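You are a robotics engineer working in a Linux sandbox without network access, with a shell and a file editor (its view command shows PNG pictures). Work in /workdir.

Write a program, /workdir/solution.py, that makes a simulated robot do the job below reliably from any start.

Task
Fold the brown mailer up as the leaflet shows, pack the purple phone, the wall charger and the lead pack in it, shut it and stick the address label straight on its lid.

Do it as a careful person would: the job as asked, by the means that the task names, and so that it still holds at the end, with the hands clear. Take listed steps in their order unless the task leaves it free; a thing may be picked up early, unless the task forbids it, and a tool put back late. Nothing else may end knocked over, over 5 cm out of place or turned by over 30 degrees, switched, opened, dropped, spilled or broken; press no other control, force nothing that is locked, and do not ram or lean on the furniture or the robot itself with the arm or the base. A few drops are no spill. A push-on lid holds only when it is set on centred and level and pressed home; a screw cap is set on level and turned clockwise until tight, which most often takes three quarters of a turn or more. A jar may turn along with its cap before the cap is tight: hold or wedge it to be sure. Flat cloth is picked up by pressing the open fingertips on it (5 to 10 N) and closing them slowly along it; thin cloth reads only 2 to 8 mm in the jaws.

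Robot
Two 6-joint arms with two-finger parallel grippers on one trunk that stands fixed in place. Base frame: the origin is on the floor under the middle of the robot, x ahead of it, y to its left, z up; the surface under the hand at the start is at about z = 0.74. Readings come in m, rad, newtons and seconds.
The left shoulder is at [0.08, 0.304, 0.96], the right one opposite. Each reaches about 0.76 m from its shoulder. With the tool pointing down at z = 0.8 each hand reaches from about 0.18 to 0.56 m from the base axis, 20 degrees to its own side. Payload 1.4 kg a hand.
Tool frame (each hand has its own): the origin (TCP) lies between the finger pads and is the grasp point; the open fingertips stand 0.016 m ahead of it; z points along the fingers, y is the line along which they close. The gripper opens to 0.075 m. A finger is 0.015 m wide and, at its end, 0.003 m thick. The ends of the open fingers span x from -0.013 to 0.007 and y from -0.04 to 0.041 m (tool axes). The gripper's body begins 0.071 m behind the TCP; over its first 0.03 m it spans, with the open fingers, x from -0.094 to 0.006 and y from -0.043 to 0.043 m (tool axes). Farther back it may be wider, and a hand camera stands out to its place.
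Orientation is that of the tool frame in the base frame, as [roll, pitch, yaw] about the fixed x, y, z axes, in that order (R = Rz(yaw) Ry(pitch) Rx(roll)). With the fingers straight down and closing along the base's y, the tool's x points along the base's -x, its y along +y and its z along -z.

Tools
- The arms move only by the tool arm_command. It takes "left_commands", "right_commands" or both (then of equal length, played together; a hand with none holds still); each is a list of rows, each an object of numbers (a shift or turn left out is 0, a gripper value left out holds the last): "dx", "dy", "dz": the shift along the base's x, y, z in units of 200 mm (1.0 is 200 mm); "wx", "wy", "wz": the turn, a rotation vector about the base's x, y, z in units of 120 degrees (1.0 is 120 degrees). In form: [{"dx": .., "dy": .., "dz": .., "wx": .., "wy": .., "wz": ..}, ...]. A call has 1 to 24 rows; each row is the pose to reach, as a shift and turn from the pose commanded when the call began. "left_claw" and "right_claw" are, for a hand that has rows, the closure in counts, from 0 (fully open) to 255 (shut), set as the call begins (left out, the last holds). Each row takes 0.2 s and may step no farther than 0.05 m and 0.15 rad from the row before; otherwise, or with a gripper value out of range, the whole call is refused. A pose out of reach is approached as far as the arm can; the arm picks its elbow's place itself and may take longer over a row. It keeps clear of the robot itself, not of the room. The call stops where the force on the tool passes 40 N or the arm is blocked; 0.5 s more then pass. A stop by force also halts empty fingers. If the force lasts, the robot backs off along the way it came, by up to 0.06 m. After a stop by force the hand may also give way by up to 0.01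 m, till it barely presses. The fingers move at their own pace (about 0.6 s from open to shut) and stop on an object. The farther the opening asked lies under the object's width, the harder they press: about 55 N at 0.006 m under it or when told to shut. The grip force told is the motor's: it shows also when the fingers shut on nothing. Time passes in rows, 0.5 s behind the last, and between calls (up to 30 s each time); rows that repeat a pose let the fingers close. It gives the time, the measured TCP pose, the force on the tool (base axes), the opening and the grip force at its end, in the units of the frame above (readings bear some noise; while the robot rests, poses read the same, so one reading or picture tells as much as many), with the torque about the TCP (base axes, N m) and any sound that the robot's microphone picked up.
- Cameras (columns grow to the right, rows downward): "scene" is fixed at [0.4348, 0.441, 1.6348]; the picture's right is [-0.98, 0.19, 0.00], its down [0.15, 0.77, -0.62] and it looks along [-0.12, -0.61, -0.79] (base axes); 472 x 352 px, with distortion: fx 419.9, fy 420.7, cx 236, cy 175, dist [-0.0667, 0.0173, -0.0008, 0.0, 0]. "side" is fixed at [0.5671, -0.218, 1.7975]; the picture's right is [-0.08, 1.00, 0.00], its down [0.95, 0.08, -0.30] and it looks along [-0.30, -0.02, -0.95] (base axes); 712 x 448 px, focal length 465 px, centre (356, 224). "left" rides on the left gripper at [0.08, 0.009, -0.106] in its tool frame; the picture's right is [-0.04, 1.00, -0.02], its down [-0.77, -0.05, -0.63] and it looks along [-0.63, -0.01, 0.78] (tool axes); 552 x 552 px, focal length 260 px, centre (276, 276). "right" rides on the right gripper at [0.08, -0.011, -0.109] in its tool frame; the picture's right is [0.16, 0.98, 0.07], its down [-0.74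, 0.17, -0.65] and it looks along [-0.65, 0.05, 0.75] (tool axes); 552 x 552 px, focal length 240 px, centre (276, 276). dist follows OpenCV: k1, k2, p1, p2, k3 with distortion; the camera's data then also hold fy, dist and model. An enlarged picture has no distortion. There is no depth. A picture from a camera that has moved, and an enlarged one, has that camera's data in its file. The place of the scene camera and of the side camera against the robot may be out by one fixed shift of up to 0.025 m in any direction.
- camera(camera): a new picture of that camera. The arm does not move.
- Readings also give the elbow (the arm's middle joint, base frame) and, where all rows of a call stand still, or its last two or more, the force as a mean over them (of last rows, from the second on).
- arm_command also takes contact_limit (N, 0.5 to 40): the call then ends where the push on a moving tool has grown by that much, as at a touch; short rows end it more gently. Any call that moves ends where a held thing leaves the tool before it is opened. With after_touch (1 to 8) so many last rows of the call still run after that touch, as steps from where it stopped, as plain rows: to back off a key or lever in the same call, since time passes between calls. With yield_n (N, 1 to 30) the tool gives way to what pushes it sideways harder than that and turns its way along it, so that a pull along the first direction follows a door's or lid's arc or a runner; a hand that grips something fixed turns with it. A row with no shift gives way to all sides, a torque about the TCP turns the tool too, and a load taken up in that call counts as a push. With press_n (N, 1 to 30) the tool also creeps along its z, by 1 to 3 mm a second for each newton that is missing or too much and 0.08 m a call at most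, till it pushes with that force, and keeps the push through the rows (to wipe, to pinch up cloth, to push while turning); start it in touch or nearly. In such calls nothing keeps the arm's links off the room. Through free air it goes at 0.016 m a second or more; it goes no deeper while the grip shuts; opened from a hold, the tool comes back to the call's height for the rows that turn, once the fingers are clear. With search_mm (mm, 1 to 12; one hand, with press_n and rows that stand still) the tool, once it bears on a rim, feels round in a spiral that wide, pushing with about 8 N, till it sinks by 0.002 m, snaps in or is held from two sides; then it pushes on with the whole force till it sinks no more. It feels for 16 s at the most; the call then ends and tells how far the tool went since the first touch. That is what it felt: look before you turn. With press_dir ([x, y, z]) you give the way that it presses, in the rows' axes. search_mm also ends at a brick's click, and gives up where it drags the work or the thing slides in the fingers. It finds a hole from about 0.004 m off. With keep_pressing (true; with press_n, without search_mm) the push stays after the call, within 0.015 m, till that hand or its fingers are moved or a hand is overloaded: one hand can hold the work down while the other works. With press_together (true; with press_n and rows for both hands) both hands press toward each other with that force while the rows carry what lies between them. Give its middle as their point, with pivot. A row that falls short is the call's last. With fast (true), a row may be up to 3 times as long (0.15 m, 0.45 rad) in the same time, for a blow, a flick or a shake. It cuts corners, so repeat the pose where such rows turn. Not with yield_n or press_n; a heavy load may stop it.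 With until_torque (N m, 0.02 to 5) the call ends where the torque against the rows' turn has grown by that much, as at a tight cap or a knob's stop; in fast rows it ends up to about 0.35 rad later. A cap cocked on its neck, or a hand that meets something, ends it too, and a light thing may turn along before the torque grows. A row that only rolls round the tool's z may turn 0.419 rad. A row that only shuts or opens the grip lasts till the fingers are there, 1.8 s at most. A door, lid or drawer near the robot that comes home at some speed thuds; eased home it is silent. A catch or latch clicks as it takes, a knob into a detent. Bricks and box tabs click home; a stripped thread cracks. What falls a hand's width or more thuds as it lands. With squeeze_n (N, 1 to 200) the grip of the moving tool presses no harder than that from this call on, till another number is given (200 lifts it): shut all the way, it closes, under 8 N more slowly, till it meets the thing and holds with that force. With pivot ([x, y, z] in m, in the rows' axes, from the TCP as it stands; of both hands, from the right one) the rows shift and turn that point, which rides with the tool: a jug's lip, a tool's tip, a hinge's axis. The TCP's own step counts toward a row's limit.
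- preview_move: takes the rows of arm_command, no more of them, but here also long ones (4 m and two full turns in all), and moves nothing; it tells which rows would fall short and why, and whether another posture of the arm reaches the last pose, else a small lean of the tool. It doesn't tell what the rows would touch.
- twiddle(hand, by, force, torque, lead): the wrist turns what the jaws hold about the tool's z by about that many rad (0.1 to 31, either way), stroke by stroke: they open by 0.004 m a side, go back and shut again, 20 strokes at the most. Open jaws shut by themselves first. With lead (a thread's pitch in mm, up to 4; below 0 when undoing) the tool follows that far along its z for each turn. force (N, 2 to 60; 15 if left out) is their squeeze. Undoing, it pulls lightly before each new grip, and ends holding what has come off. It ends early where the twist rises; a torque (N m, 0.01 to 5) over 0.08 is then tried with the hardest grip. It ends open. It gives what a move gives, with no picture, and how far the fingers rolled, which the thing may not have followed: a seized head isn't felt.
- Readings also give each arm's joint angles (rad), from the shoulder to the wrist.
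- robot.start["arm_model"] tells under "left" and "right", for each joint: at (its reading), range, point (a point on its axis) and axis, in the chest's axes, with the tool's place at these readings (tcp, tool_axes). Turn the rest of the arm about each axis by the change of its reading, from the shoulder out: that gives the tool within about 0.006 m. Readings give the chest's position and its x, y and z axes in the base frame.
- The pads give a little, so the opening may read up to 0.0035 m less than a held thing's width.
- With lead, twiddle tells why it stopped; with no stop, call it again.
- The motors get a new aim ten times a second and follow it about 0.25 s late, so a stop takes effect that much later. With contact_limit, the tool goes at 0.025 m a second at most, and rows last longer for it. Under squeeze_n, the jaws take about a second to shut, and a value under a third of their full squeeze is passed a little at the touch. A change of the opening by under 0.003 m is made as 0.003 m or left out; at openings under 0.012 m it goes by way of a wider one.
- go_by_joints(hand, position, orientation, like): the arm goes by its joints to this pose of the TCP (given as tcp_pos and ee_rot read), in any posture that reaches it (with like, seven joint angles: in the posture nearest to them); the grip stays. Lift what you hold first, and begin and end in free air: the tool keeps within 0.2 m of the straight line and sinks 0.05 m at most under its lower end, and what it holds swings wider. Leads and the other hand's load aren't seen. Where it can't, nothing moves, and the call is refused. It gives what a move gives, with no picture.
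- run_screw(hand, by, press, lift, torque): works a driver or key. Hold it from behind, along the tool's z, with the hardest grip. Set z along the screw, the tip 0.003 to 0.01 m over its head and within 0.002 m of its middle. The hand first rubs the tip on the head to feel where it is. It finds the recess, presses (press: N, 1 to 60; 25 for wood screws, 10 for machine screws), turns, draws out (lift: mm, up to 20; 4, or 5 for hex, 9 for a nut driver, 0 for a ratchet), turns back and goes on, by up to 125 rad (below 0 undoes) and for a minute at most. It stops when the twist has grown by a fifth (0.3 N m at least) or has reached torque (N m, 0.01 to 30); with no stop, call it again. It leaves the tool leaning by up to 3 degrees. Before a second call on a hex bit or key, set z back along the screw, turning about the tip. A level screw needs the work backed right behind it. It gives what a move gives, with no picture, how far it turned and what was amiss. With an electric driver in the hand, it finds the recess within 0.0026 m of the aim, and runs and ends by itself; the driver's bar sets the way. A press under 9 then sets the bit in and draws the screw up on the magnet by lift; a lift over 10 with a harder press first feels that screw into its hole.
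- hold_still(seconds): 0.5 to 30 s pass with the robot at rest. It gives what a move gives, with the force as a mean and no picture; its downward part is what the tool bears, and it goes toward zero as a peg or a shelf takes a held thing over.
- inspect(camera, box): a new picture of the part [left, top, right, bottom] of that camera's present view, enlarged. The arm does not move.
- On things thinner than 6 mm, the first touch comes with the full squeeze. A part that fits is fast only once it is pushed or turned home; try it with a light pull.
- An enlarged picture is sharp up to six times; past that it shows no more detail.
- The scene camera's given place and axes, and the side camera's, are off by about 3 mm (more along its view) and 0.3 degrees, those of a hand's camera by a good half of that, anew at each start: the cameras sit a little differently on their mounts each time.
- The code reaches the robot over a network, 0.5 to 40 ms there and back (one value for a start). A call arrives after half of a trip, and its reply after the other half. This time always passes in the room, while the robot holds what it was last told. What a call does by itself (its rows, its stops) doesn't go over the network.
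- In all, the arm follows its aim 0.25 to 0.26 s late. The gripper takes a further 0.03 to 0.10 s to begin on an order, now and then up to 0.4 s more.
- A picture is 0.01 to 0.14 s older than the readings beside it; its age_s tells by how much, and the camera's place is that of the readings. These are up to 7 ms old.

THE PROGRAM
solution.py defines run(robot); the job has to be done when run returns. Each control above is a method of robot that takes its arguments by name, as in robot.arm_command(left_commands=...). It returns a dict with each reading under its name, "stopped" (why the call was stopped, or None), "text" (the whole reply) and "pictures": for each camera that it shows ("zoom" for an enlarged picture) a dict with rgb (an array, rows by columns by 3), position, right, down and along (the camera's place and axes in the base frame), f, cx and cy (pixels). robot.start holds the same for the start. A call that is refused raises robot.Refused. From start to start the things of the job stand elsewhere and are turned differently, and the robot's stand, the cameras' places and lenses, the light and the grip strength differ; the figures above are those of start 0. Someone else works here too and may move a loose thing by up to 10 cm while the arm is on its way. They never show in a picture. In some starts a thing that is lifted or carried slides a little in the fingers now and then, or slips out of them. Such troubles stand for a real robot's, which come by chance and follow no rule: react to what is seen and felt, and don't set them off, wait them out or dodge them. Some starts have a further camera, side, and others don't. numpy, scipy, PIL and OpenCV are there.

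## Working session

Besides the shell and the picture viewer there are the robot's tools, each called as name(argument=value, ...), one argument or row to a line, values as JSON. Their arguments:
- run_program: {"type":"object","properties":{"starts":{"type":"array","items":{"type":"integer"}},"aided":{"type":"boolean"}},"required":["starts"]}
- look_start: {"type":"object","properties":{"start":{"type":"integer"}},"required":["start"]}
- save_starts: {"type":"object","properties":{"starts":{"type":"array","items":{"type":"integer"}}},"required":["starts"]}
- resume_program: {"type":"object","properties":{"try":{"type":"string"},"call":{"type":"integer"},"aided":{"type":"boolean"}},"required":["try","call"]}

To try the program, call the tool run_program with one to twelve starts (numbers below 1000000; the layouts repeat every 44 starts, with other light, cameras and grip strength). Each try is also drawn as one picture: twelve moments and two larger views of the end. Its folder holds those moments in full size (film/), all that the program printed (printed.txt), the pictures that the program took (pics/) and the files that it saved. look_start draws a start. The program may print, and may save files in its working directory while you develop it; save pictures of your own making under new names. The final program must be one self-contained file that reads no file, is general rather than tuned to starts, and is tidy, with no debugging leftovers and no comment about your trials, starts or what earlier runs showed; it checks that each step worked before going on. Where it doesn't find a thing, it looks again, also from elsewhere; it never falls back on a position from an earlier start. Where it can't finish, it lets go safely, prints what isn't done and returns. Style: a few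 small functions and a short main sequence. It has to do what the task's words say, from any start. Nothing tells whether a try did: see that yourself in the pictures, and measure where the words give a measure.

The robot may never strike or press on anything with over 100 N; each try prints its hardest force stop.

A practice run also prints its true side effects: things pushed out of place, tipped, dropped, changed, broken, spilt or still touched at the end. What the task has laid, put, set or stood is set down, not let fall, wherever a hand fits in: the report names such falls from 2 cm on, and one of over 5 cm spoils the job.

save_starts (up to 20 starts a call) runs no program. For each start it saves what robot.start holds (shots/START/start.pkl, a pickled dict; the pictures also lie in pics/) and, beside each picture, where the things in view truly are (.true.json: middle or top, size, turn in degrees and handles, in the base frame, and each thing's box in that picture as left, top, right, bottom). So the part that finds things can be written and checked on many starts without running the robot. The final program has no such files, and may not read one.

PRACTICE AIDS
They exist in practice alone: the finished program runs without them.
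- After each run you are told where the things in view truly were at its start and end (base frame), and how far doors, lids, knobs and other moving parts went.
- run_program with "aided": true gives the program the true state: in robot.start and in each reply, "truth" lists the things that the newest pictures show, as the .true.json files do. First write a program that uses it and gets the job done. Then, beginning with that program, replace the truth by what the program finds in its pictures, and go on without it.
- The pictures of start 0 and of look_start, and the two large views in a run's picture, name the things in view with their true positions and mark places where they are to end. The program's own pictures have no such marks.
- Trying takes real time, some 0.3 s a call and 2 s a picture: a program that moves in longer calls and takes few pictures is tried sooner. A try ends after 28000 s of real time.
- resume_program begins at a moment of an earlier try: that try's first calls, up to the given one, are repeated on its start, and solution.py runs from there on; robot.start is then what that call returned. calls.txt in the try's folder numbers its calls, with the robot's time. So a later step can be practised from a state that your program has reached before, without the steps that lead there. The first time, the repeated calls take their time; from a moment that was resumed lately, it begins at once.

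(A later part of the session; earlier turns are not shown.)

```bash
cd /workdir && ls -la . src dev && wc -l src/* && cat src/1_geometry.py src/2_arms.py
```

```text
.:
total 72
drwxr-xr-x  8 agent agent  4096 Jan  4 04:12 .
drwxr-xr-x 22 root  root   4096 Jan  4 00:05 ..
-rwxr-xr-x  1 agent agent    61 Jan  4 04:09 build
drwxr-xr-x  3 agent agent  4096 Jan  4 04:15 dev
-rwxr-xr-x  1 agent agent   328 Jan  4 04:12 do
-rwxr-xr-x  1 agent agent   162 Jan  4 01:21 last
drwxr-xr-x  2 agent agent  4096 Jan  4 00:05 pics
-rwxr-xr-x  1 agent agent   210 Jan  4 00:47 pics.sh
-rwxr-xr-x  1 agent agent   122 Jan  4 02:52 py
drwxr-xr-x 86 agent agent  4096 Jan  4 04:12 runs
drwxr-xr-x 62 agent agent  4096 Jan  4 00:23 shots
-rw-r--r--  1 agent agent   160 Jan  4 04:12 solution.py
drwxr-xr-x  2 agent agent  4096 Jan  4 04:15 src
drwxr-xr-x  3 agent agent  4096 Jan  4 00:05 start0
-rwxr-xr-x  1 agent agent   216 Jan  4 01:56 steps

dev:
total 192
drwxr-xr-x 3 agent agent  4096 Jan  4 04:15 .
drwxr-xr-x 8 agent agent  4096 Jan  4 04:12 ..
drwxr-xr-x 2 agent agent  4096 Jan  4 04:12 __pycache__
-rw-r--r-- 1 agent agent  2395 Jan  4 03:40 clear.py
-rw-r--r-- 1 agent agent 14653 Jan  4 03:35 core.py
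-rw-r--r-- 1 agent agent  2677 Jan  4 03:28 dry.py
-rw-r--r-- 1 agent agent  2964 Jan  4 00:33 flatfit.py
-rw-r--r-- 1 agent agent  6632 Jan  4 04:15 harness.py
-rw-r--r-- 1 agent agent  1835 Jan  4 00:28 kin.py
-rw-r--r-- 1 agent agent  3378 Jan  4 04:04 lab.py
-rw-r--r-- 1 agent agent   765 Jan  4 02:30 layouts.py
-rw-r--r-- 1 agent agent  2719 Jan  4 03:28 mailer.py
-rw-r--r-- 1 agent agent   544 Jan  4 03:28 main1.py
-rw-r--r-- 1 agent agent  1069 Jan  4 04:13 maps.py
-rw-r--r-- 1 agent agent  7250 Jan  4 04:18 mats.pkl
-rw-r--r-- 1 agent agent   650 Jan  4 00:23 mont.py
-rw-r--r-- 1 agent agent  2099 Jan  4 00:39 precal.pkl
-rw-r--r-- 1 agent agent  1106 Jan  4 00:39 precal.py
-rw-r--r-- 1 agent agent   954 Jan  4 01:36 reach.py
-rw-r--r-- 1 agent agent  1813 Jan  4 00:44 shape.py
-rw-r--r-- 1 agent agent  1954 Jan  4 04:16 shotsurvey.py
-rw-r--r-- 1 agent agent 49058 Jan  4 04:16 sol.py
-rw-r--r-- 1 agent agent 18648 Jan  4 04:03 steps.py
-rw-r--r-- 1 agent agent 16171 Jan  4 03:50 steps_063.py
-rw-r--r-- 1 agent agent   792 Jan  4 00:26 util.py

src:
total 68
drwxr-xr-x 2 agent agent  4096 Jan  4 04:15 .
drwxr-xr-x 8 agent agent  4096 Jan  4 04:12 ..
-rw-r--r-- 1 agent agent  2300 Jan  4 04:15 1_geometry.py
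-rw-r--r-- 1 agent agent 13620 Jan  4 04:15 2_arms.py
-rw-r--r-- 1 agent agent  5898 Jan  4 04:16 3_cameras.py
-rw-r--r-- 1 agent agent 10577 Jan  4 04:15 4_mailer.py
-rw-r--r-- 1 agent agent  6172 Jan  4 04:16 5_survey.py
-rw-r--r-- 1 agent agent  6900 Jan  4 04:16 6_bench.py
-rw-r--r-- 1 agent agent  3591 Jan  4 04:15 7_poses.py
  103 src/1_geometry.py
  279 src/2_arms.py
  109 src/3_cameras.py
  194 src/4_mailer.py
  123 src/5_survey.py
  152 src/6_bench.py
   99 src/7_poses.py
 1059 total
"""Folds the mailer, packs the three things, shuts the lid and sticks the label on.

Lengths are in mm, forces in N, joint angles in rad and all other angles in degrees.
"""
import re
from itertools import product

import cv2
import numpy as np
from scipy.optimize import least_squares
from scipy.spatial import cKDTree
from scipy.spatial.transform import Rotation


class Trouble(Exception):
    """A step did not work."""


# ---------------------------------------------------------------- geometry

X_AXIS, Y_AXIS, UP = np.eye(3)
inv = np.linalg.inv
norm = np.linalg.norm
rad = np.radians


def sin(degrees):
    return np.sin(rad(degrees))


def cos(degrees):
    return np.cos(rad(degrees))


def unit(v):
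    return np.asarray(v, float) / norm(v, axis=-1, keepdims=True)


def dot(a, b):
    return (a * b).sum(-1)


def rot(v):
    return cv2.Rodrigues(np.asarray(v, float))[0]


def rotvec(R):
    return Rotation.from_matrix(R).as_rotvec()


def frame(R, p=(0, 0, 0)):
    M = np.eye(4)
    M[:3, :3], M[:3, 3] = R, p
    return M


def shift(x=0.0, y=0.0, z=0.0):
    return frame(np.eye(3), (x, y, z))


def turn(axis, degrees, about=(0, 0, 0)):
    R = rot(unit(axis) * rad(degrees))
    return frame(R, np.asarray(about) - R @ about)


def nudge(v):
    """The pose made of a shift and a rotation vector."""
    return frame(rot(v[3:]), v[:3])


def offset(A, B):
    """Shift and rotation vector that lead from pose A to pose B."""
    return np.r_[B[:3, 3] - A[:3, 3], rotvec(B[:3, :3] @ A[:3, :3].T)]


def apart(A, B, lever=150):
    """How far two poses differ, with their turn counted at the end of a lever."""
    return norm(offset(A, B) * np.repeat([1, lever], 3))


def between(A, B, t):
    step = offset(A, B) * t
    return frame(rot(step[3:]) @ A[:3, :3], A[:3, 3] + step[:3])


def apply(M, points):
    return np.asarray(points, float) @ M[:3, :3].T + M[:3, 3]


def yaw(M):
    return np.degrees(np.arctan2(M[1, 0], M[0, 0]))


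def grid(*axes):
    return np.stack(np.meshgrid(*axes, indexing="ij"), -1)


def sample(image, pixels):
    """An image's values at (column, row) positions; zero outside it."""
    flat = np.float32(pixels).reshape(len(pixels), -1, 2)
    return cv2.remap(image, flat, None, cv2.INTER_LINEAR).reshape(pixels.shape[:-1] + image.shape[2:])


# ---------------------------------------------------------------- arms

JOINTS = [0, 1, 3, 4, 5, 6]
TIP = shift(z=16)
STIFFNESS = np.array([80, 80, 80, 10, 10, 10.0])
FRICTION = np.array([7, 4, 6, 9, 10, 10]) * 1e-3
FRICTION_PER_NM = np.array([0, 1.85, 2, 10, 8, 0]) * 1e-3
DROOP = np.array([0, -3, -3, 0, 0, 0]) * 1e-3
FLEX = np.array([0, 1, 1, 5, 1, 0]) * 1e-3
BACKLASH = np.array([4, 1.2, 0.5, 0.9, 1.1, 1.2]) * 1e-3
LINK_MASS = np.array([1.4, 1.0, 0.45, 0.4, 0.7])
PACE = np.array([1.6, 1.6, 1.2, 1, 1, 0.8])
NO_PUSH, NO_LOAD = np.zeros(3), np.zeros((0, 4))
# The hand as balls: x, y, z, radius.
FINGER = np.array([(x, r - 2, -h, r) for h, r, xs in ((3, 4, [0]), (20, 6, [0, -20]), (40, 8, [0, -20, -38]),
                                                      (66, 11, [-3, -28, -55, -82])) for x in xs])
PALM = np.array([(x, y, -89, 13) for x in (-84, -56, -28, -2) for y in (-35, 0, 35)]
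                + [(-44, 0, z, 31) for z in (-120, -150, -182)]
                + [(10, 0, -122, 9), (45, 0, -122, 9), (84, 0, -126, 20)])


class Arm:
    """One arm. Poses are those of the point between the fingertips."""

    def __init__(self, start, name):
        model = start["arm_model"][name]
        chest = np.array(start["chest position"])
        self.name = name
        self.side = 1 if name == "right" else -1
        self.zero = np.array(model["at"])[JOINTS]
        self.low, self.high = np.array(model["range"])[JOINTS].T
        self.points = (np.array(model["point"])[JOINTS] + chest) * 1e3
        self.axes = unit(np.array(model["axis"])[JOINTS])
        axes = Rotation.from_matrix(np.array(model["tool_axes"]).T).as_matrix()
        self.tool = frame(axes, (np.array(model["tcp"]) + chest) * 1e3) @ TIP
        self.offsets, self.mount = np.zeros(6), np.eye(4)
        self.read(start)
        self.sent, self.adrift = self.tcp, False
        self.aim = self.wanted = self.q
        self.way, self.push = np.zeros(6), NO_PUSH
        self.load = NO_LOAD

    def read(self, reply):
        R = Rotation.from_euler("xyz", reply[self.name + "_ee_rot"]).as_matrix()
        self.tcp = frame(R, np.array(reply[self.name + "_tcp_pos"]) * 1e3)
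        self.q = self.inverse(self.tcp @ TIP)[0]
        self.gap = reply[self.name + "_finger_gap"] * 1e3
        self.squeeze = reply[self.name + "_grasp_force"]

    def chain(self, q):
        """The tip's pose by the joint angles, with each joint's axis and a point on it."""
        R, p, axes, points = np.eye(3), np.zeros(3), [], []
        for axis, point, angle in zip(self.axes, self.points, q - self.zero):
            axes.append(R @ axis)
            points.append(R @ point + p)
            R = R @ rot(axis * angle)
            p = points[-1] - R @ point
        return frame(R, p) @ self.tool, np.array(axes), np.array(points)

    def inverse(self, pose):
        """Joint angles for a tip pose, with the elbow up, and by how much it is out of reach."""
        wrist = apply(pose, (-44, 0, -182.3)) - (60, -300.1 * self.side, 960)
        heading = np.arctan2(wrist[1], wrist[0])
        axes = rot(-heading * UP) @ pose[:3, :3]
        pitch, swivel = np.arctan2(axes[0, 2], axes[2, 2]) % (2 * np.pi), -np.arcsin(np.clip(axes[1, 2], -1, 1))
        roll = (rot(pitch * Y_AXIS) @ rot(swivel * X_AXIS)).T @ axes[:, 0]
        out, up = norm(wrist[:2]) - 20 - 74 * np.sin(pitch), wrist[2] - 74 * np.cos(pitch)
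        span = np.clip(np.hypot(out, up), 20, 510)
        elbow = np.arccos((span ** 2 - 264 ** 2 - 252.3 ** 2) / (2 * 264 * 252.3))
        shoulder = np.arctan2(out, up) - np.arctan2(252.3 * np.sin(elbow), 264 + 252.3 * np.cos(elbow))
        elbow += 0.2404
        q = (self.side * heading, shoulder, elbow, pitch - shoulder - elbow,
             np.pi / 2 + self.side * swivel, self.side * np.arctan2(roll[1], roll[0]))
        return np.array(q), np.hypot(out, up) - 510

    def levers(self, q):
        """Torque on each joint for a force at the tip."""
        M, axes, points = self.chain(q)
        return np.cross(axes, M[:3, 3] - points) * 1e-3

    def weight(self, q):
        """Torque of the arm's own weight on each joint."""
        M, axes, p = self.chain(q)
        centres = np.array([*(p[1:4] + p[2:5]) / 2, p[5], apply(M, (-44, 0, -116))])
        borne = np.triu(np.tile(LINK_MASS, (6, 1)), -1)
        moments = borne @ centres - borne.sum(1)[:, None] * p
        return 9.81e-3 * (moments[:, 0] * axes[:, 1] - moments[:, 1] * axes[:, 0])

    def sag(self, q, way=0):
        """What load and play add to the motors' angles."""
        return FLEX * self.weight(q) - BACKLASH * way

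    @property
    def links(self):
        return self.q + self.sag(self.q, np.clip((self.aim - self.q) / 0.008, -1, 1))

    def forward(self, links):
        return self.mount @ self.chain(links + self.offsets)[0]

    @property
    def pose(self):
        return self.forward(self.links)

    @property
    def goal(self):
        return self.forward(self.wanted + self.sag(self.wanted))

    @property
    def force(self):
        """What the fingertips press with, by how far the joints fall short."""
        scale = 1 / (STIFFNESS * (FRICTION + FRICTION_PER_NM * np.abs(self.weight(self.q))))
        torque = STIFFNESS * (self.wanted - self.q)
        return self.push + np.linalg.lstsq(self.levers(self.q) * scale[:, None], torque * scale, rcond=None)[0]

    def solve(self, goal):
        """Motor angles for a true pose, and about how many mm of reach are to spare."""
        q, miss = self.inverse(inv(self.mount) @ goal)
        q = q - self.offsets - self.sag(q)
        return q, min(-miss, 200 * np.minimum(q - self.low, self.high - q).min())

    def posture(self, goal):
        q, spare = self.solve(goal)
        if spare < -6:
            raise Trouble(f"the {self.name} hand is {-spare:.0f} mm short of its goal")
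        return q

    def balls(self, q, gap):
        """Centres and radii of balls that fill the hand and the arm."""
        M, _, p = self.chain(q + self.offsets)
        finger = FINGER + (0, gap / 2, 0, 0)
        parts = np.vstack([finger, finger * (1, -1, 1, 1), PALM, self.load])
        centres = np.vstack([apply(M, parts[:, :3]), p[4], np.linspace(p[3], p[2], 6), np.linspace(p[2], p[1], 6)[1:4]])
        return apply(self.mount, centres), np.r_[parts[:, 3], 42, 42, 32, 32, 36, 45, 50, 40, 36, 36]

    def command(self, q, push):
        """The TCP pose to send so that the soft, sticky joints come to q and press with push."""
        levers = self.levers(q)
        torque = levers @ push
        self.way = np.clip(self.way + (q - self.wanted) / 0.002 + levers @ (push - self.push) / 0.2, -1, 1)
        band = FRICTION + FRICTION_PER_NM * np.abs(self.weight(q) - torque) + BACKLASH
        aim = q + 0.9 * band * self.way + DROOP + torque / STIFFNESS
        self.wanted, self.push = q, push
        self.aim = np.clip(aim, self.low + 0.005, self.high - 0.005)
        return self.chain(self.aim)[0] @ inv(TIP)


def hand(point, camera, lean=0.0, toward=0.0):
    """Fingers down at a point, the camera's side at one azimuth, the wrist leaning toward another."""
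    return shift(*point) @ turn((-sin(toward), cos(toward), 0), lean) @ turn(UP, camera) @ turn(X_AXIS, 180)


def down(newtons):
    return -newtons * UP


def off_body(points):
    """Distance from the beam that carries the arms."""
    return np.hypot(np.maximum(points[:, 0] - 145, 0), np.maximum(np.abs(points[:, 2] - 820) - 30, 0))


def curve(start, end, bows, step):
    """Joint angles along a smooth path that bows away from the straight one."""
    knots = np.linspace(start, end, 4) + np.vstack([np.zeros(6), bows, np.zeros(6)])
    count = 4 + int(norm(np.diff(knots, axis=0) * PACE, axis=1).sum() / step)
    t = (1 - np.cos(np.pi * np.arange(1, count + 1) / count)) / 2
    return np.array([(1 - t) ** 3, 3 * t * (1 - t) ** 2, 3 * t * t * (1 - t), t ** 3]).T @ knots


class Rig:
    """Both arms, moved along joint paths."""

    def __init__(self, robot):
        self.robot = robot
        self.left, self.right = self.arms = [Arm(robot.start, name) for name in ("left", "right")]
        self.table = 740.0
        self.clicks = 0

    def arm(self, side):
        return self.arms[side > 0]

    def take(self, reply):
        self.clicks += reply["text"].count("click")
        for arm in self.arms:
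            arm.read(reply)

    def restate(self, arm):
        """Sends the commanded pose outright: rows only count from the last one, which a stop changes."""
        angles = Rotation.from_matrix(arm.sent[:3, :3]).as_euler("xyz")
        self.take(self.robot.go_by_joints(hand=arm.name, position=list(arm.sent[:3, 3] / 1e3),
                                          orientation=list(angles), like=list(np.insert(arm.aim, 2, 0))))
        arm.adrift = False

    def play(self, paths, settle=1, gap=None, **options):
        """Runs, for each arm, a list of (joint angles, push); the fingers go to the gap as it begins."""
        count = max(map(len, paths.values())) + settle
        for arm in paths:
            if gap is not None:
                options[arm.name + "_claw"] = int(round(255 * (1 - min(gap, 75) / 75)))
            if not arm.push.any():
                arm.way = np.clip(arm.way + (arm.wanted - arm.q) / 0.002, -1, 1)
        first, stops = 0, 0
        while first < count:
            rows = range(first, min(first + 24, count))
            for arm, path in paths.items():
                poses = [arm.command(*path[min(i, len(path) - 1)]) for i in rows]
                steps = [offset(arm.sent, pose) / np.repeat([200, rad(120)], 3) for pose in poses]
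                options[arm.name + "_commands"] = [dict(zip("dx dy dz wx wy wz".split(), s.tolist())) for s in steps]
                arm.sent = poses[-1]
            reply = self.robot.arm_command(fast=True, **options)
            self.take(reply)
            first = rows.stop
            if reply["stopped"] or "out of reach" in reply["text"]:
                for arm in self.arms if "now the measured one" in reply["text"] else list(paths):
                    arm.sent, arm.adrift = arm.tcp, True
                    paths.setdefault(arm, [(arm.wanted, arm.push)])
                stops += 1
                slipped = re.search(r"row (\d+).*left the tool", reply["stopped"] or "")
                if stops > 2 or not slipped:
                    for arm in paths:
                        arm.wanted, arm.aim, arm.push = arm.q, arm.q, NO_PUSH
                    raise Trouble(reply["stopped"] or "a pose was out of reach")
                first = rows.start + int(slipped.group(1)) - 1

    def move(self, routes, speed=80.0, settle=1, **options):
        """Straight lines through poses, or (pose, push) pairs; the arms keep in step."""
        paths = {arm: [] for arm in routes}
        last = {arm: (arm.goal, arm.push) for arm in routes}
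        for i in range(max(map(len, routes.values()))):
            stops = {arm: route[min(i, len(route) - 1)] for arm, route in routes.items()}
            stops = {arm: stop if isinstance(stop, tuple) else (stop, NO_PUSH) for arm, stop in stops.items()}
            count = 1
            for arm, (pose, push) in stops.items():
                way = offset(last[arm][0], pose)
                count = max(count, norm(way[:3]) / (0.2 * speed), norm(way[3:]) / 0.15, norm(push - last[arm][1]) / 3)
            for (arm, (pose, push)), t in product(stops.items(), np.linspace(0, 1, int(np.ceil(count)) + 1)[1:]):
                paths[arm].append((arm.posture(between(last[arm][0], pose, t)), last[arm][1] * (1 - t) + push * t))
            last = stops
        self.play(paths, settle, **options)

    def grip(self, gap, *arms, settle=2, **options):
        self.play({arm: [(arm.wanted, arm.push)] for arm in arms}, settle, gap, **options)

    def room(self, arm, gap, obstacles):
        """A function that tells by how much a posture stays clear of everything."""
        things = cKDTree(obstacles)
        other = self.arm(-arm.side)
        others, widths = other.balls(other.q, other.gap)

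        def clearance(q):
            if (q < arm.low - 0.04).any() or (q > arm.high + 0.04).any():
                return -100
            centres, radii = arm.balls(q, gap)
            arms = (norm(centres[:, None] - others, axis=2) - widths).min(1) - 15
            free = [things.query(centres)[0], centres[:, 2] - self.table, off_body(centres) - 20, arms]
            return (np.min(free, 0) - radii).min()
        return clearance

    def swing(self, arm, goal, obstacles, gap=None):
        """Through free air, by the joints and round whatever is in the way."""
        if arm.adrift:
            self.restate(arm)
        clearance = self.room(arm, max(arm.gap, gap or 0), obstacles)
        start, end = arm.wanted, arm.posture(goal)
        ends = np.array([clearance(start), clearance(end)]) - 2
        random, least = np.random.default_rng(0), np.inf
        for spread in np.linspace(0, 1, 150):
            bows = spread * (random.normal(0, 0.8, (2, 6)) / PACE + (0, -0.5, -0.3, 0, 0, 0))
            path = curve(start, end, bows, 0.07)
            needed = np.minimum((ends + 40 * norm((path[:, None] - (start, end)) * PACE, axis=2)).min(1), 30)
            lack = max(need - clearance(q) for q, need in zip(path, needed))
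            if lack < least:
                least, best = lack, bows
            if least <= 10 * spread:
                break
        if least > 25:
            raise Trouble(f"the {arm.name} arm finds no free way")
        self.play({arm: [(q, NO_PUSH) for q in curve(start, end, best, 0.17)]}, 2, gap)
```

```bash
cd /workdir && cat src/3_cameras.py src/4_mailer.py
```

```text
# ---------------------------------------------------------------- cameras

# Colours as log(red / green) + i log(blue / green): hue, its tolerance and the least saturation.
HUES = {"card": (-56, 30, 0.14), "mat": (-150, 35, 0.14), "phone": (63, 25, 0.25), "lead pack": (148, 22, 0.3)}
CARD_TONES = np.array([0.17, 0, -0.25])


class View:
    """A picture, with its camera's true pose and what the arms hide of it."""

    def __init__(self, picture, pose, tint, balls):
        self.pose, self.focal = pose, picture["f"]
        self.eye = pose[:3, 3]
        self.centre = np.array([picture["cx"], picture["cy"]]) - 0.5
        self.rgb = cv2.GaussianBlur(np.float32(picture["rgb"]), (0, 0), 0.7) + 8
        self.tones = np.log(self.rgb) - np.float32(tint)
        self.card = self.shows("card")
        rows, columns = self.card.shape
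        pixels = grid(np.arange(0, rows + 4, 4), np.arange(0, columns + 4, 4))[..., ::-1]
        rays = unit(np.insert(pixels - self.centre, 2, self.focal, -1))
        self.sight = np.full(rays.shape[:2], 1e4, np.float32)
        for centre, radius in zip(apply(inv(pose), balls[0]), balls[1] + 3):
            if norm(centre) > radius + 8:
                covered = rays @ centre > np.sqrt(centre @ centre - radius ** 2)
                self.sight[covered] = np.minimum(self.sight[covered], norm(centre) - radius)
        self.sight = cv2.erode(self.sight, np.ones((3, 3)), borderValue=0)

    def shows(self, kind):
        """For each pixel, how well it has this colour (0 to 1)."""
        red, green, blue = np.moveaxis(self.tones, -1, 0)
        chroma = red - green + 1j * (blue - green)
        if kind == "white":
            return np.clip(np.minimum((0.2 - np.abs(chroma)) * 12, (blue + 0.05) * 6), 0, 1)
        if kind == "dark":
            return np.clip(np.minimum((0.3 - np.abs(chroma - 0.15j)) * 12, (-0.2 - green) * 6), 0, 1)
        hue, tolerance, saturation = HUES[kind]
        error = np.abs(np.angle(chroma * np.exp(-1j * rad(hue)), deg=True))
        return np.float32(np.clip(0.5 + np.minimum((tolerance - error) / 16, (np.abs(chroma) - saturation) * 12), 0, 1))

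    def project(self, points):
        local = (points - self.eye) @ self.pose[:3, :3]
        return self.centre + self.focal * local[..., :2] / np.maximum(local[..., 2:], 1)

    def sees(self, points):
        return sample(self.sight, self.project(points) / 4) > norm(points - self.eye, axis=-1)

    def card_edges(self, points, along, across, bare, radius):
        """Looks across expected edges of card for real ones: how far off they are, and how clear.

        bare tells for each whether no other card should lie behind it.
        """
        ticks = np.arange(-14, 15)
        steps = np.maximum(radius / 11, 0.8 * norm(points - self.eye, axis=1) / self.focal)[:, None]
        spots = points[:, None] + (ticks * steps)[..., None] * across[:, None]
        lanes = [self.project(spots + k * along[:, None]) for k in (-1.2, 0, 1.2)]
        rgb, card = (np.mean([sample(image, lane) for lane in lanes], 0) for image in (self.rgb, self.card))
        slope = norm(rgb[:, 3:-1] - rgb[:, 1:-3], axis=2)
        before, peak, after = slope[:, :-2], slope[:, 1:-1], slope[:, 2:]
        misses = (ticks[3:-3] + 0.5 * (after - before) / np.maximum(2 * peak - before - after, 1e-3)) * steps
        clear = np.clip(peak / norm(rgb[:, 3:-3] + 10, axis=2) * 12 - 0.4, 0, 1) * (peak >= np.maximum(before, after))
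        free = self.sees(spots)
        clear *= card[:, :-6] * (1 - card[:, 6:] * bare[:, None]) * free[:, :-6] * free[:, 6:]
        clear *= np.clip(1 - (misses / np.maximum(radius, 2 * steps)) ** 2 / 1.5, 0, 1)
        best = np.arange(len(points)), clear.argmax(1)
        return misses[best], clear[best]


class Cameras:
    """Takes pictures and puts right what the cameras' data are out by."""

    def __init__(self, rig):
        self.rig = rig
        self.first = rig.robot.start["pictures"]
        self.carriers = {arm.name: arm for arm in rig.arms}
        self.fixed = [name for name in self.first if name not in self.carriers]
        self.trusted = list(self.first)
        self.tints = {name: np.zeros(3) for name in self.first}
        self.fixes = {name: np.eye(4) for name in self.first}
        self.seats = {}
        for name, picture in self.first.items():
            axes = Rotation.from_matrix(np.transpose([picture[k] for k in ("right", "down", "along")]))
            self.seats[name] = frame(axes.as_matrix(), np.array(picture["position"]) * 1e3)
            if name in self.carriers:
                self.seats[name] = inv(self.carriers[name].tcp @ TIP) @ self.seats[name]

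    def pose(self, name):
        carrier = self.carriers[name].pose if name in self.carriers else np.eye(4)
        return carrier @ self.seats[name] @ self.fixes[name]

    def look(self, name, points=None):
        """A new view, enlarged on the given points."""
        first = self.first[name]
        size = np.array(first["rgb"].shape[1::-1])
        low, high = 0 * size, size
        if points is not None:
            local = apply(inv(self.pose(name)), points)
            pixels = (first["cx"], first["cy"]) + first["f"] * local[:, :2] / np.maximum(local[:, 2:], 1)
            low = np.clip(pixels.min(0) - 16, 0, size - 40)
            high = np.clip(pixels.max(0) + 16, low + 40, size)
        reply = self.rig.robot.inspect(camera=name, box=[int(v) for v in (*low, *high)])
        self.rig.take(reply)
        balls = [np.concatenate(parts) for parts in zip(*(arm.balls(arm.q, arm.gap) for arm in self.rig.arms))]
        return View(reply["pictures"]["zoom"], self.pose(name), self.tints[name], balls)

    def views(self, points):
        """New views from all cameras; those that are fixed are enlarged on the points."""
        return [self.look(name, points if name in self.fixed else None) for name in self.trusted]


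# ---------------------------------------------------------------- the mailer
# Its own axes: x to the right, y toward the lid, z up from the table. The flat blank's right
# half is described (side 1); the left half (side -1) is its mirror image.

MID = 0.8
HINGES = {"front": ("base", -X_AXIS, (0, -56)), "back": ("base", X_AXIS, (0, 56)),
          "lid": ("back", X_AXIS, (0, 118)), "tuck": ("lid", X_AXIS, (0, 227.7)),
          "front_ear": ("front", -Y_AXIS, (88.4, 0)), "back_ear": ("back", -Y_AXIS, (88.4, 0)),
          "wing": ("lid", -Y_AXIS, (82.4, 0)), "outer": ("base", -Y_AXIS, (90.7, 0)),
          "top": ("outer", -Y_AXIS, (152.8, 0)), "inner": ("top", -Y_AXIS, (157.5, 0))}
EAR = [(88.4, 58), (136, 58), (140, 62), (140, 100.3), (115, 114.5), (88.4, 116)]
OUTLINES = {"base": [(90.7, -56), (90.7, 56)],
            "front": [(2, -106.7), (5.3, -108), (9.3, -112), (11, -117.6), (88.4, -117.6), (88.4, -56)],
            "back": [(88.4, 56), (88.4, 118)],
            "lid": [(82.4, 118), (82.4, 227.7)],
            "tuck": [(78.3, 227.7), (78.3, 262), (76.7, 270.4), (71.9, 277.6), (64.7, 282.3), (56.3, 284)],
            "front_ear": [(x, -y) for x, y in EAR[::-1]],
            "back_ear": EAR,
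            "wing": [(82.4, 120.4), (91, 121.3), (98.5, 124.2), (108.7, 131.2), (119.6, 142.3), (128, 153),
                     (136, 165.8), (136, 203.4), (82.4, 222.6)],
            "outer": [(90.7, -56.8), (152.8, -56.8), (152.8, 56.8), (90.7, 56.8)],
            "top": [(152.8, -53.7), (157.5, -53.5), (157.5, 53.5), (152.8, 53.7)],
            "inner": [(157.5, -53.5), (217.4, -50.5), (217.4, -41), (219.4, -38.5), (219.4, -21), (217.4, -18.5),
                      (217.4, 18.5), (219.4, 21), (219.4, 38.5), (217.4, 41), (217.4, 50.5), (157.5, 53.5)]}
SPINE = ("base", "front", "back", "lid", "tuck")
PARTS = [(panel, side) for panel in OUTLINES for side in ((1,) if panel in SPINE else (1, -1))]
CORNER = np.array([-225, -125])


def part(panel, side=1):
    return PARTS.index((panel, 1 if panel in SPINE else side))


def lineage(panel):
    """The hinges from the base out to a panel."""
    return [] if panel == "base" else lineage(HINGES[panel][0]) + [panel]


def fold(panel, *degrees):
    """Where a panel's flat coordinates go, given the angles of its lineage."""
    if panel == "base":
        return np.eye(4)
    parent, axis, point = HINGES[panel]
    return fold(parent, *degrees[:-1]) @ turn(axis, degrees[-1], (*point, MID))


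class Panel:
    """One panel's shape: as a picture, as points spread over it, and as points along its rim."""

    def __init__(self, name):
        corners = np.array(OUTLINES[name])
        if name in SPINE:
            corners = np.vstack([corners, corners[::-1] * (-1, 1)])
        self.mask = cv2.fillPoly(np.zeros((840, 900), np.uint8), [np.int32(2 * (corners - CORNER) + 0.5)], 1)
        corners = np.insert(corners, 2, MID, 1)
        rim = [(a + (b - a) * (i + 0.5) / count, unit(b - a)) for a, b in zip(corners, np.roll(corners, -1, 0))
               for count in [int(norm(b - a) / 5)] for i in range(count)]
        self.rim, self.along = np.moveaxis(np.array(rim), 1, 0)
        inside = grid(np.arange(-220, 220, 8), np.arange(-120, 290, 8), [MID]).reshape(-1, 3)
        self.points = np.vstack([corners, self.rim, inside[self.covers(inside)]])

    def covers(self, points):
        return sample(self.mask, 2 * (points[:, :2] - CORNER)) > 0


PANELS = {name: Panel(name) for name in OUTLINES}


class Mailer:
    """Where the mailer is believed to be and how it is folded."""

    def __init__(self, pose, angles=None):
        self.pose = pose
        self.angles = np.zeros(len(PARTS)) if angles is None else angles.copy()

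    def angle(self, panel, side=1):
        return self.angles[part(panel, side)]

    def frame(self, panel, side=1):
        return self.pose @ np.diag([side, 1, 1, 1]) @ fold(panel, *(self.angle(p, side) for p in lineage(panel)))

    def points(self):
        return np.vstack([apply(self.frame(*p), PANELS[p[0]].points) for p in PARTS])

    def hinge(self, panel, side):
        """A hinge's axis and a point on it."""
        parent, axis, point = HINGES[panel]
        M = self.frame(parent, side)
        return side * M[:3, :3] @ axis, apply(M, (*point, MID))

    def rim(self, panel, side):
        """Points on a panel's rim, each with the directions along it and out from it, and the face's normal."""
        M, shape = self.frame(panel, side), PANELS[panel]
        directions = (shape.along, np.cross(shape.along, UP), np.tile(UP, (len(shape.rim), 1)))
        return np.stack([apply(M, shape.rim), *(d @ M[:3, :3].T for d in directions)], 1)

    def trace(self, eye, points, parts):
        """For rays through points: how far before the point they first meet card, and its normal."""
        lead, normals = np.full(len(points), -np.inf), np.zeros((len(points), 3))
        for panel, side in parts:
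            M = self.frame(panel, side)
            origin, rays = apply(inv(M), eye), (points - eye) @ M[:3, :3]
            share = (MID - origin[2]) / (rays[:, 2] + 1e-9)
            here = (1 - share) * norm(rays, axis=1)
            first = (share > 0) & (here > lead) & PANELS[panel].covers(origin + share[:, None] * rays)
            lead[first], normals[first] = here[first], M[:3, 2]
        return lead, normals

    def edges(self, view, rim, radius, outline=False, parts=PARTS):
        """Which rim points should show as edges, their way across the view, their miss, and how clear they are."""
        points, along, out, normal = np.moveaxis(rim, 1, 0)
        rays = unit(points - view.eye)
        across = unit(np.cross(along, rays))
        across *= np.sign(dot(across, out))[:, None]
        behind, facing = self.trace(view.eye, points + 3 * across, parts)
        bare = np.isinf(behind)
        shown = view.sees(points) & (self.trace(view.eye, points, parts)[0] < 3) & (np.abs(dot(rays, normal)) > 0.1)
        shown &= (np.abs(dot(rays, along)) < 0.95) & ((behind < -8) | (np.abs(dot(facing, normal)) < 0.8))
        shown &= bare | (not outline)
        if not shown.any():
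            return shown, across[shown], np.zeros(0), np.zeros(0)
        points = points + MID * np.abs(dot(across, normal))[:, None] * across
        return shown, across[shown], *view.card_edges(points[shown], along[shown], across[shown], bare[shown], radius)

    def scan(self, views, panel, side, span):
        """Sets one hinge to the angle, within a span, at which the panel's rim shows best."""
        axis, point = self.hinge(panel, side)
        rim, changes = self.rim(panel, side), np.arange(-span, span + 1, 2.5)
        rim[:, 0] -= point
        rims = np.vstack([rim @ rot(axis * rad(change)).T for change in changes])
        rims[:, 0] += point
        others = [p for p in PARTS if panel not in lineage(p[0]) or part(panel, p[1]) != part(panel, side)]
        votes = np.zeros(len(rims))
        for view in views:
            shown, _, _, clear = self.edges(view, rims, 2.5, parts=others)
            votes[shown] += clear - 0.25
        votes = votes.reshape(len(changes), -1).sum(1) - np.sqrt(np.abs(changes))
        self.angles[part(panel, side)] += changes[votes.argmax()]

    def fit(self, views, radii, leeway, give, outline=False):
        """Draws pose and hinges onto the edges in the views; returns how many edge points agree, and what share.

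        leeway and give tell how far the pose and the hinges may be from what was believed.
        """
        spread = np.r_[leeway[:3], rad(leeway[3:]), [rad(give)] * (len(PARTS) - 1), [1.0] * 3 * len(views)]
        moved = np.zeros(len(spread))
        for radius in radii:
            rims = [self.rim(*p) for p in PARTS]
            carried = np.repeat([[h in [part(name, side) for name in lineage(panel)] for h in range(1, len(PARTS))]
                                 for panel, side in PARTS], [len(rim) for rim in rims], 0)
            axes, pivots = np.moveaxis(np.array([self.hinge(*p) for p in PARTS[1:]]), 1, 0)
            rim, found = np.vstack(rims), []
            for view, own in zip(views, np.eye(len(views))):
                shown, across, miss, clear = self.edges(view, rim, radius, outline)
                points = rim[shown, 0]
                hinges = dot(np.cross(axes, points[:, None] - pivots), across[:, None]) * carried[shown]
                found.append(np.c_[across, np.cross(points - self.pose[:3, 3], across), hinges,
                                   np.kron(own, across), miss, clear])
            found = np.vstack(found)
            slopes, miss, clear = found[:, :-2] * spread, found[:, -2], found[:, -1]
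            step = np.zeros(len(spread))
            for scale in radius * np.array([1, 0.5, 0.3, 0.2, 0.2]):
                weighted = slopes.T * clear / (scale ** 2 + (slopes @ step - miss) ** 2) / 6
                step = np.linalg.solve(weighted @ slopes + np.eye(len(step)), weighted @ miss - moved)
            agree = (clear > 0.3) & (np.abs(slopes @ step - miss) < 1.2)
            count = 5 + len(PARTS)
            moved[:count] += step[:count]
            step *= spread
            self.pose = frame(rot(step[3:6]) @ self.pose[:3, :3], self.pose[:3, 3] + step[:3])
            self.angles[1:] += np.degrees(step[6:count])
        return agree.sum(), agree.sum() / max(len(agree), 1)

    def track(self, views, table, doubtful, tilted):
        """Follows the mailer from what was believed, or else seeks it nearby; returns the share of edges that agree."""
        random, believed, best = np.random.default_rng(0), (self.pose, self.angles), (-1,)
        rise, tilt = (15, 4) if tilted else (0.7, 0.5)
        for spread in np.linspace(0, 1, 25):
            x, y, angle = random.normal(0, (50, 50, 12)) * np.sqrt(spread)
            self.pose, self.angles = shift(x, y) @ believed[0] @ turn(UP, angle), believed[1].copy()
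            self.fit(views, (30, 20, 12, 7), (20, 20, rise, tilt, tilt, 8), 10, outline=True)
            for hinge in PARTS[1:] if spread else doubtful:
                if hinge[0] != "top":
                    self.scan(views, *hinge, 100)
            count, share = self.fit(views, (6, 4, 2.5, 2), (5, 5, rise, tilt, tilt, 3), 5)
            if count * share > best[0]:
                best = count * share, share, self.pose, self.angles
            if best[1] > 0.5:
                break
        _, share, self.pose, self.angles = best
        if not tilted:
            self.pose = shift(*self.pose[:2, 3], table) @ turn(UP, yaw(self.pose))
        return share
```

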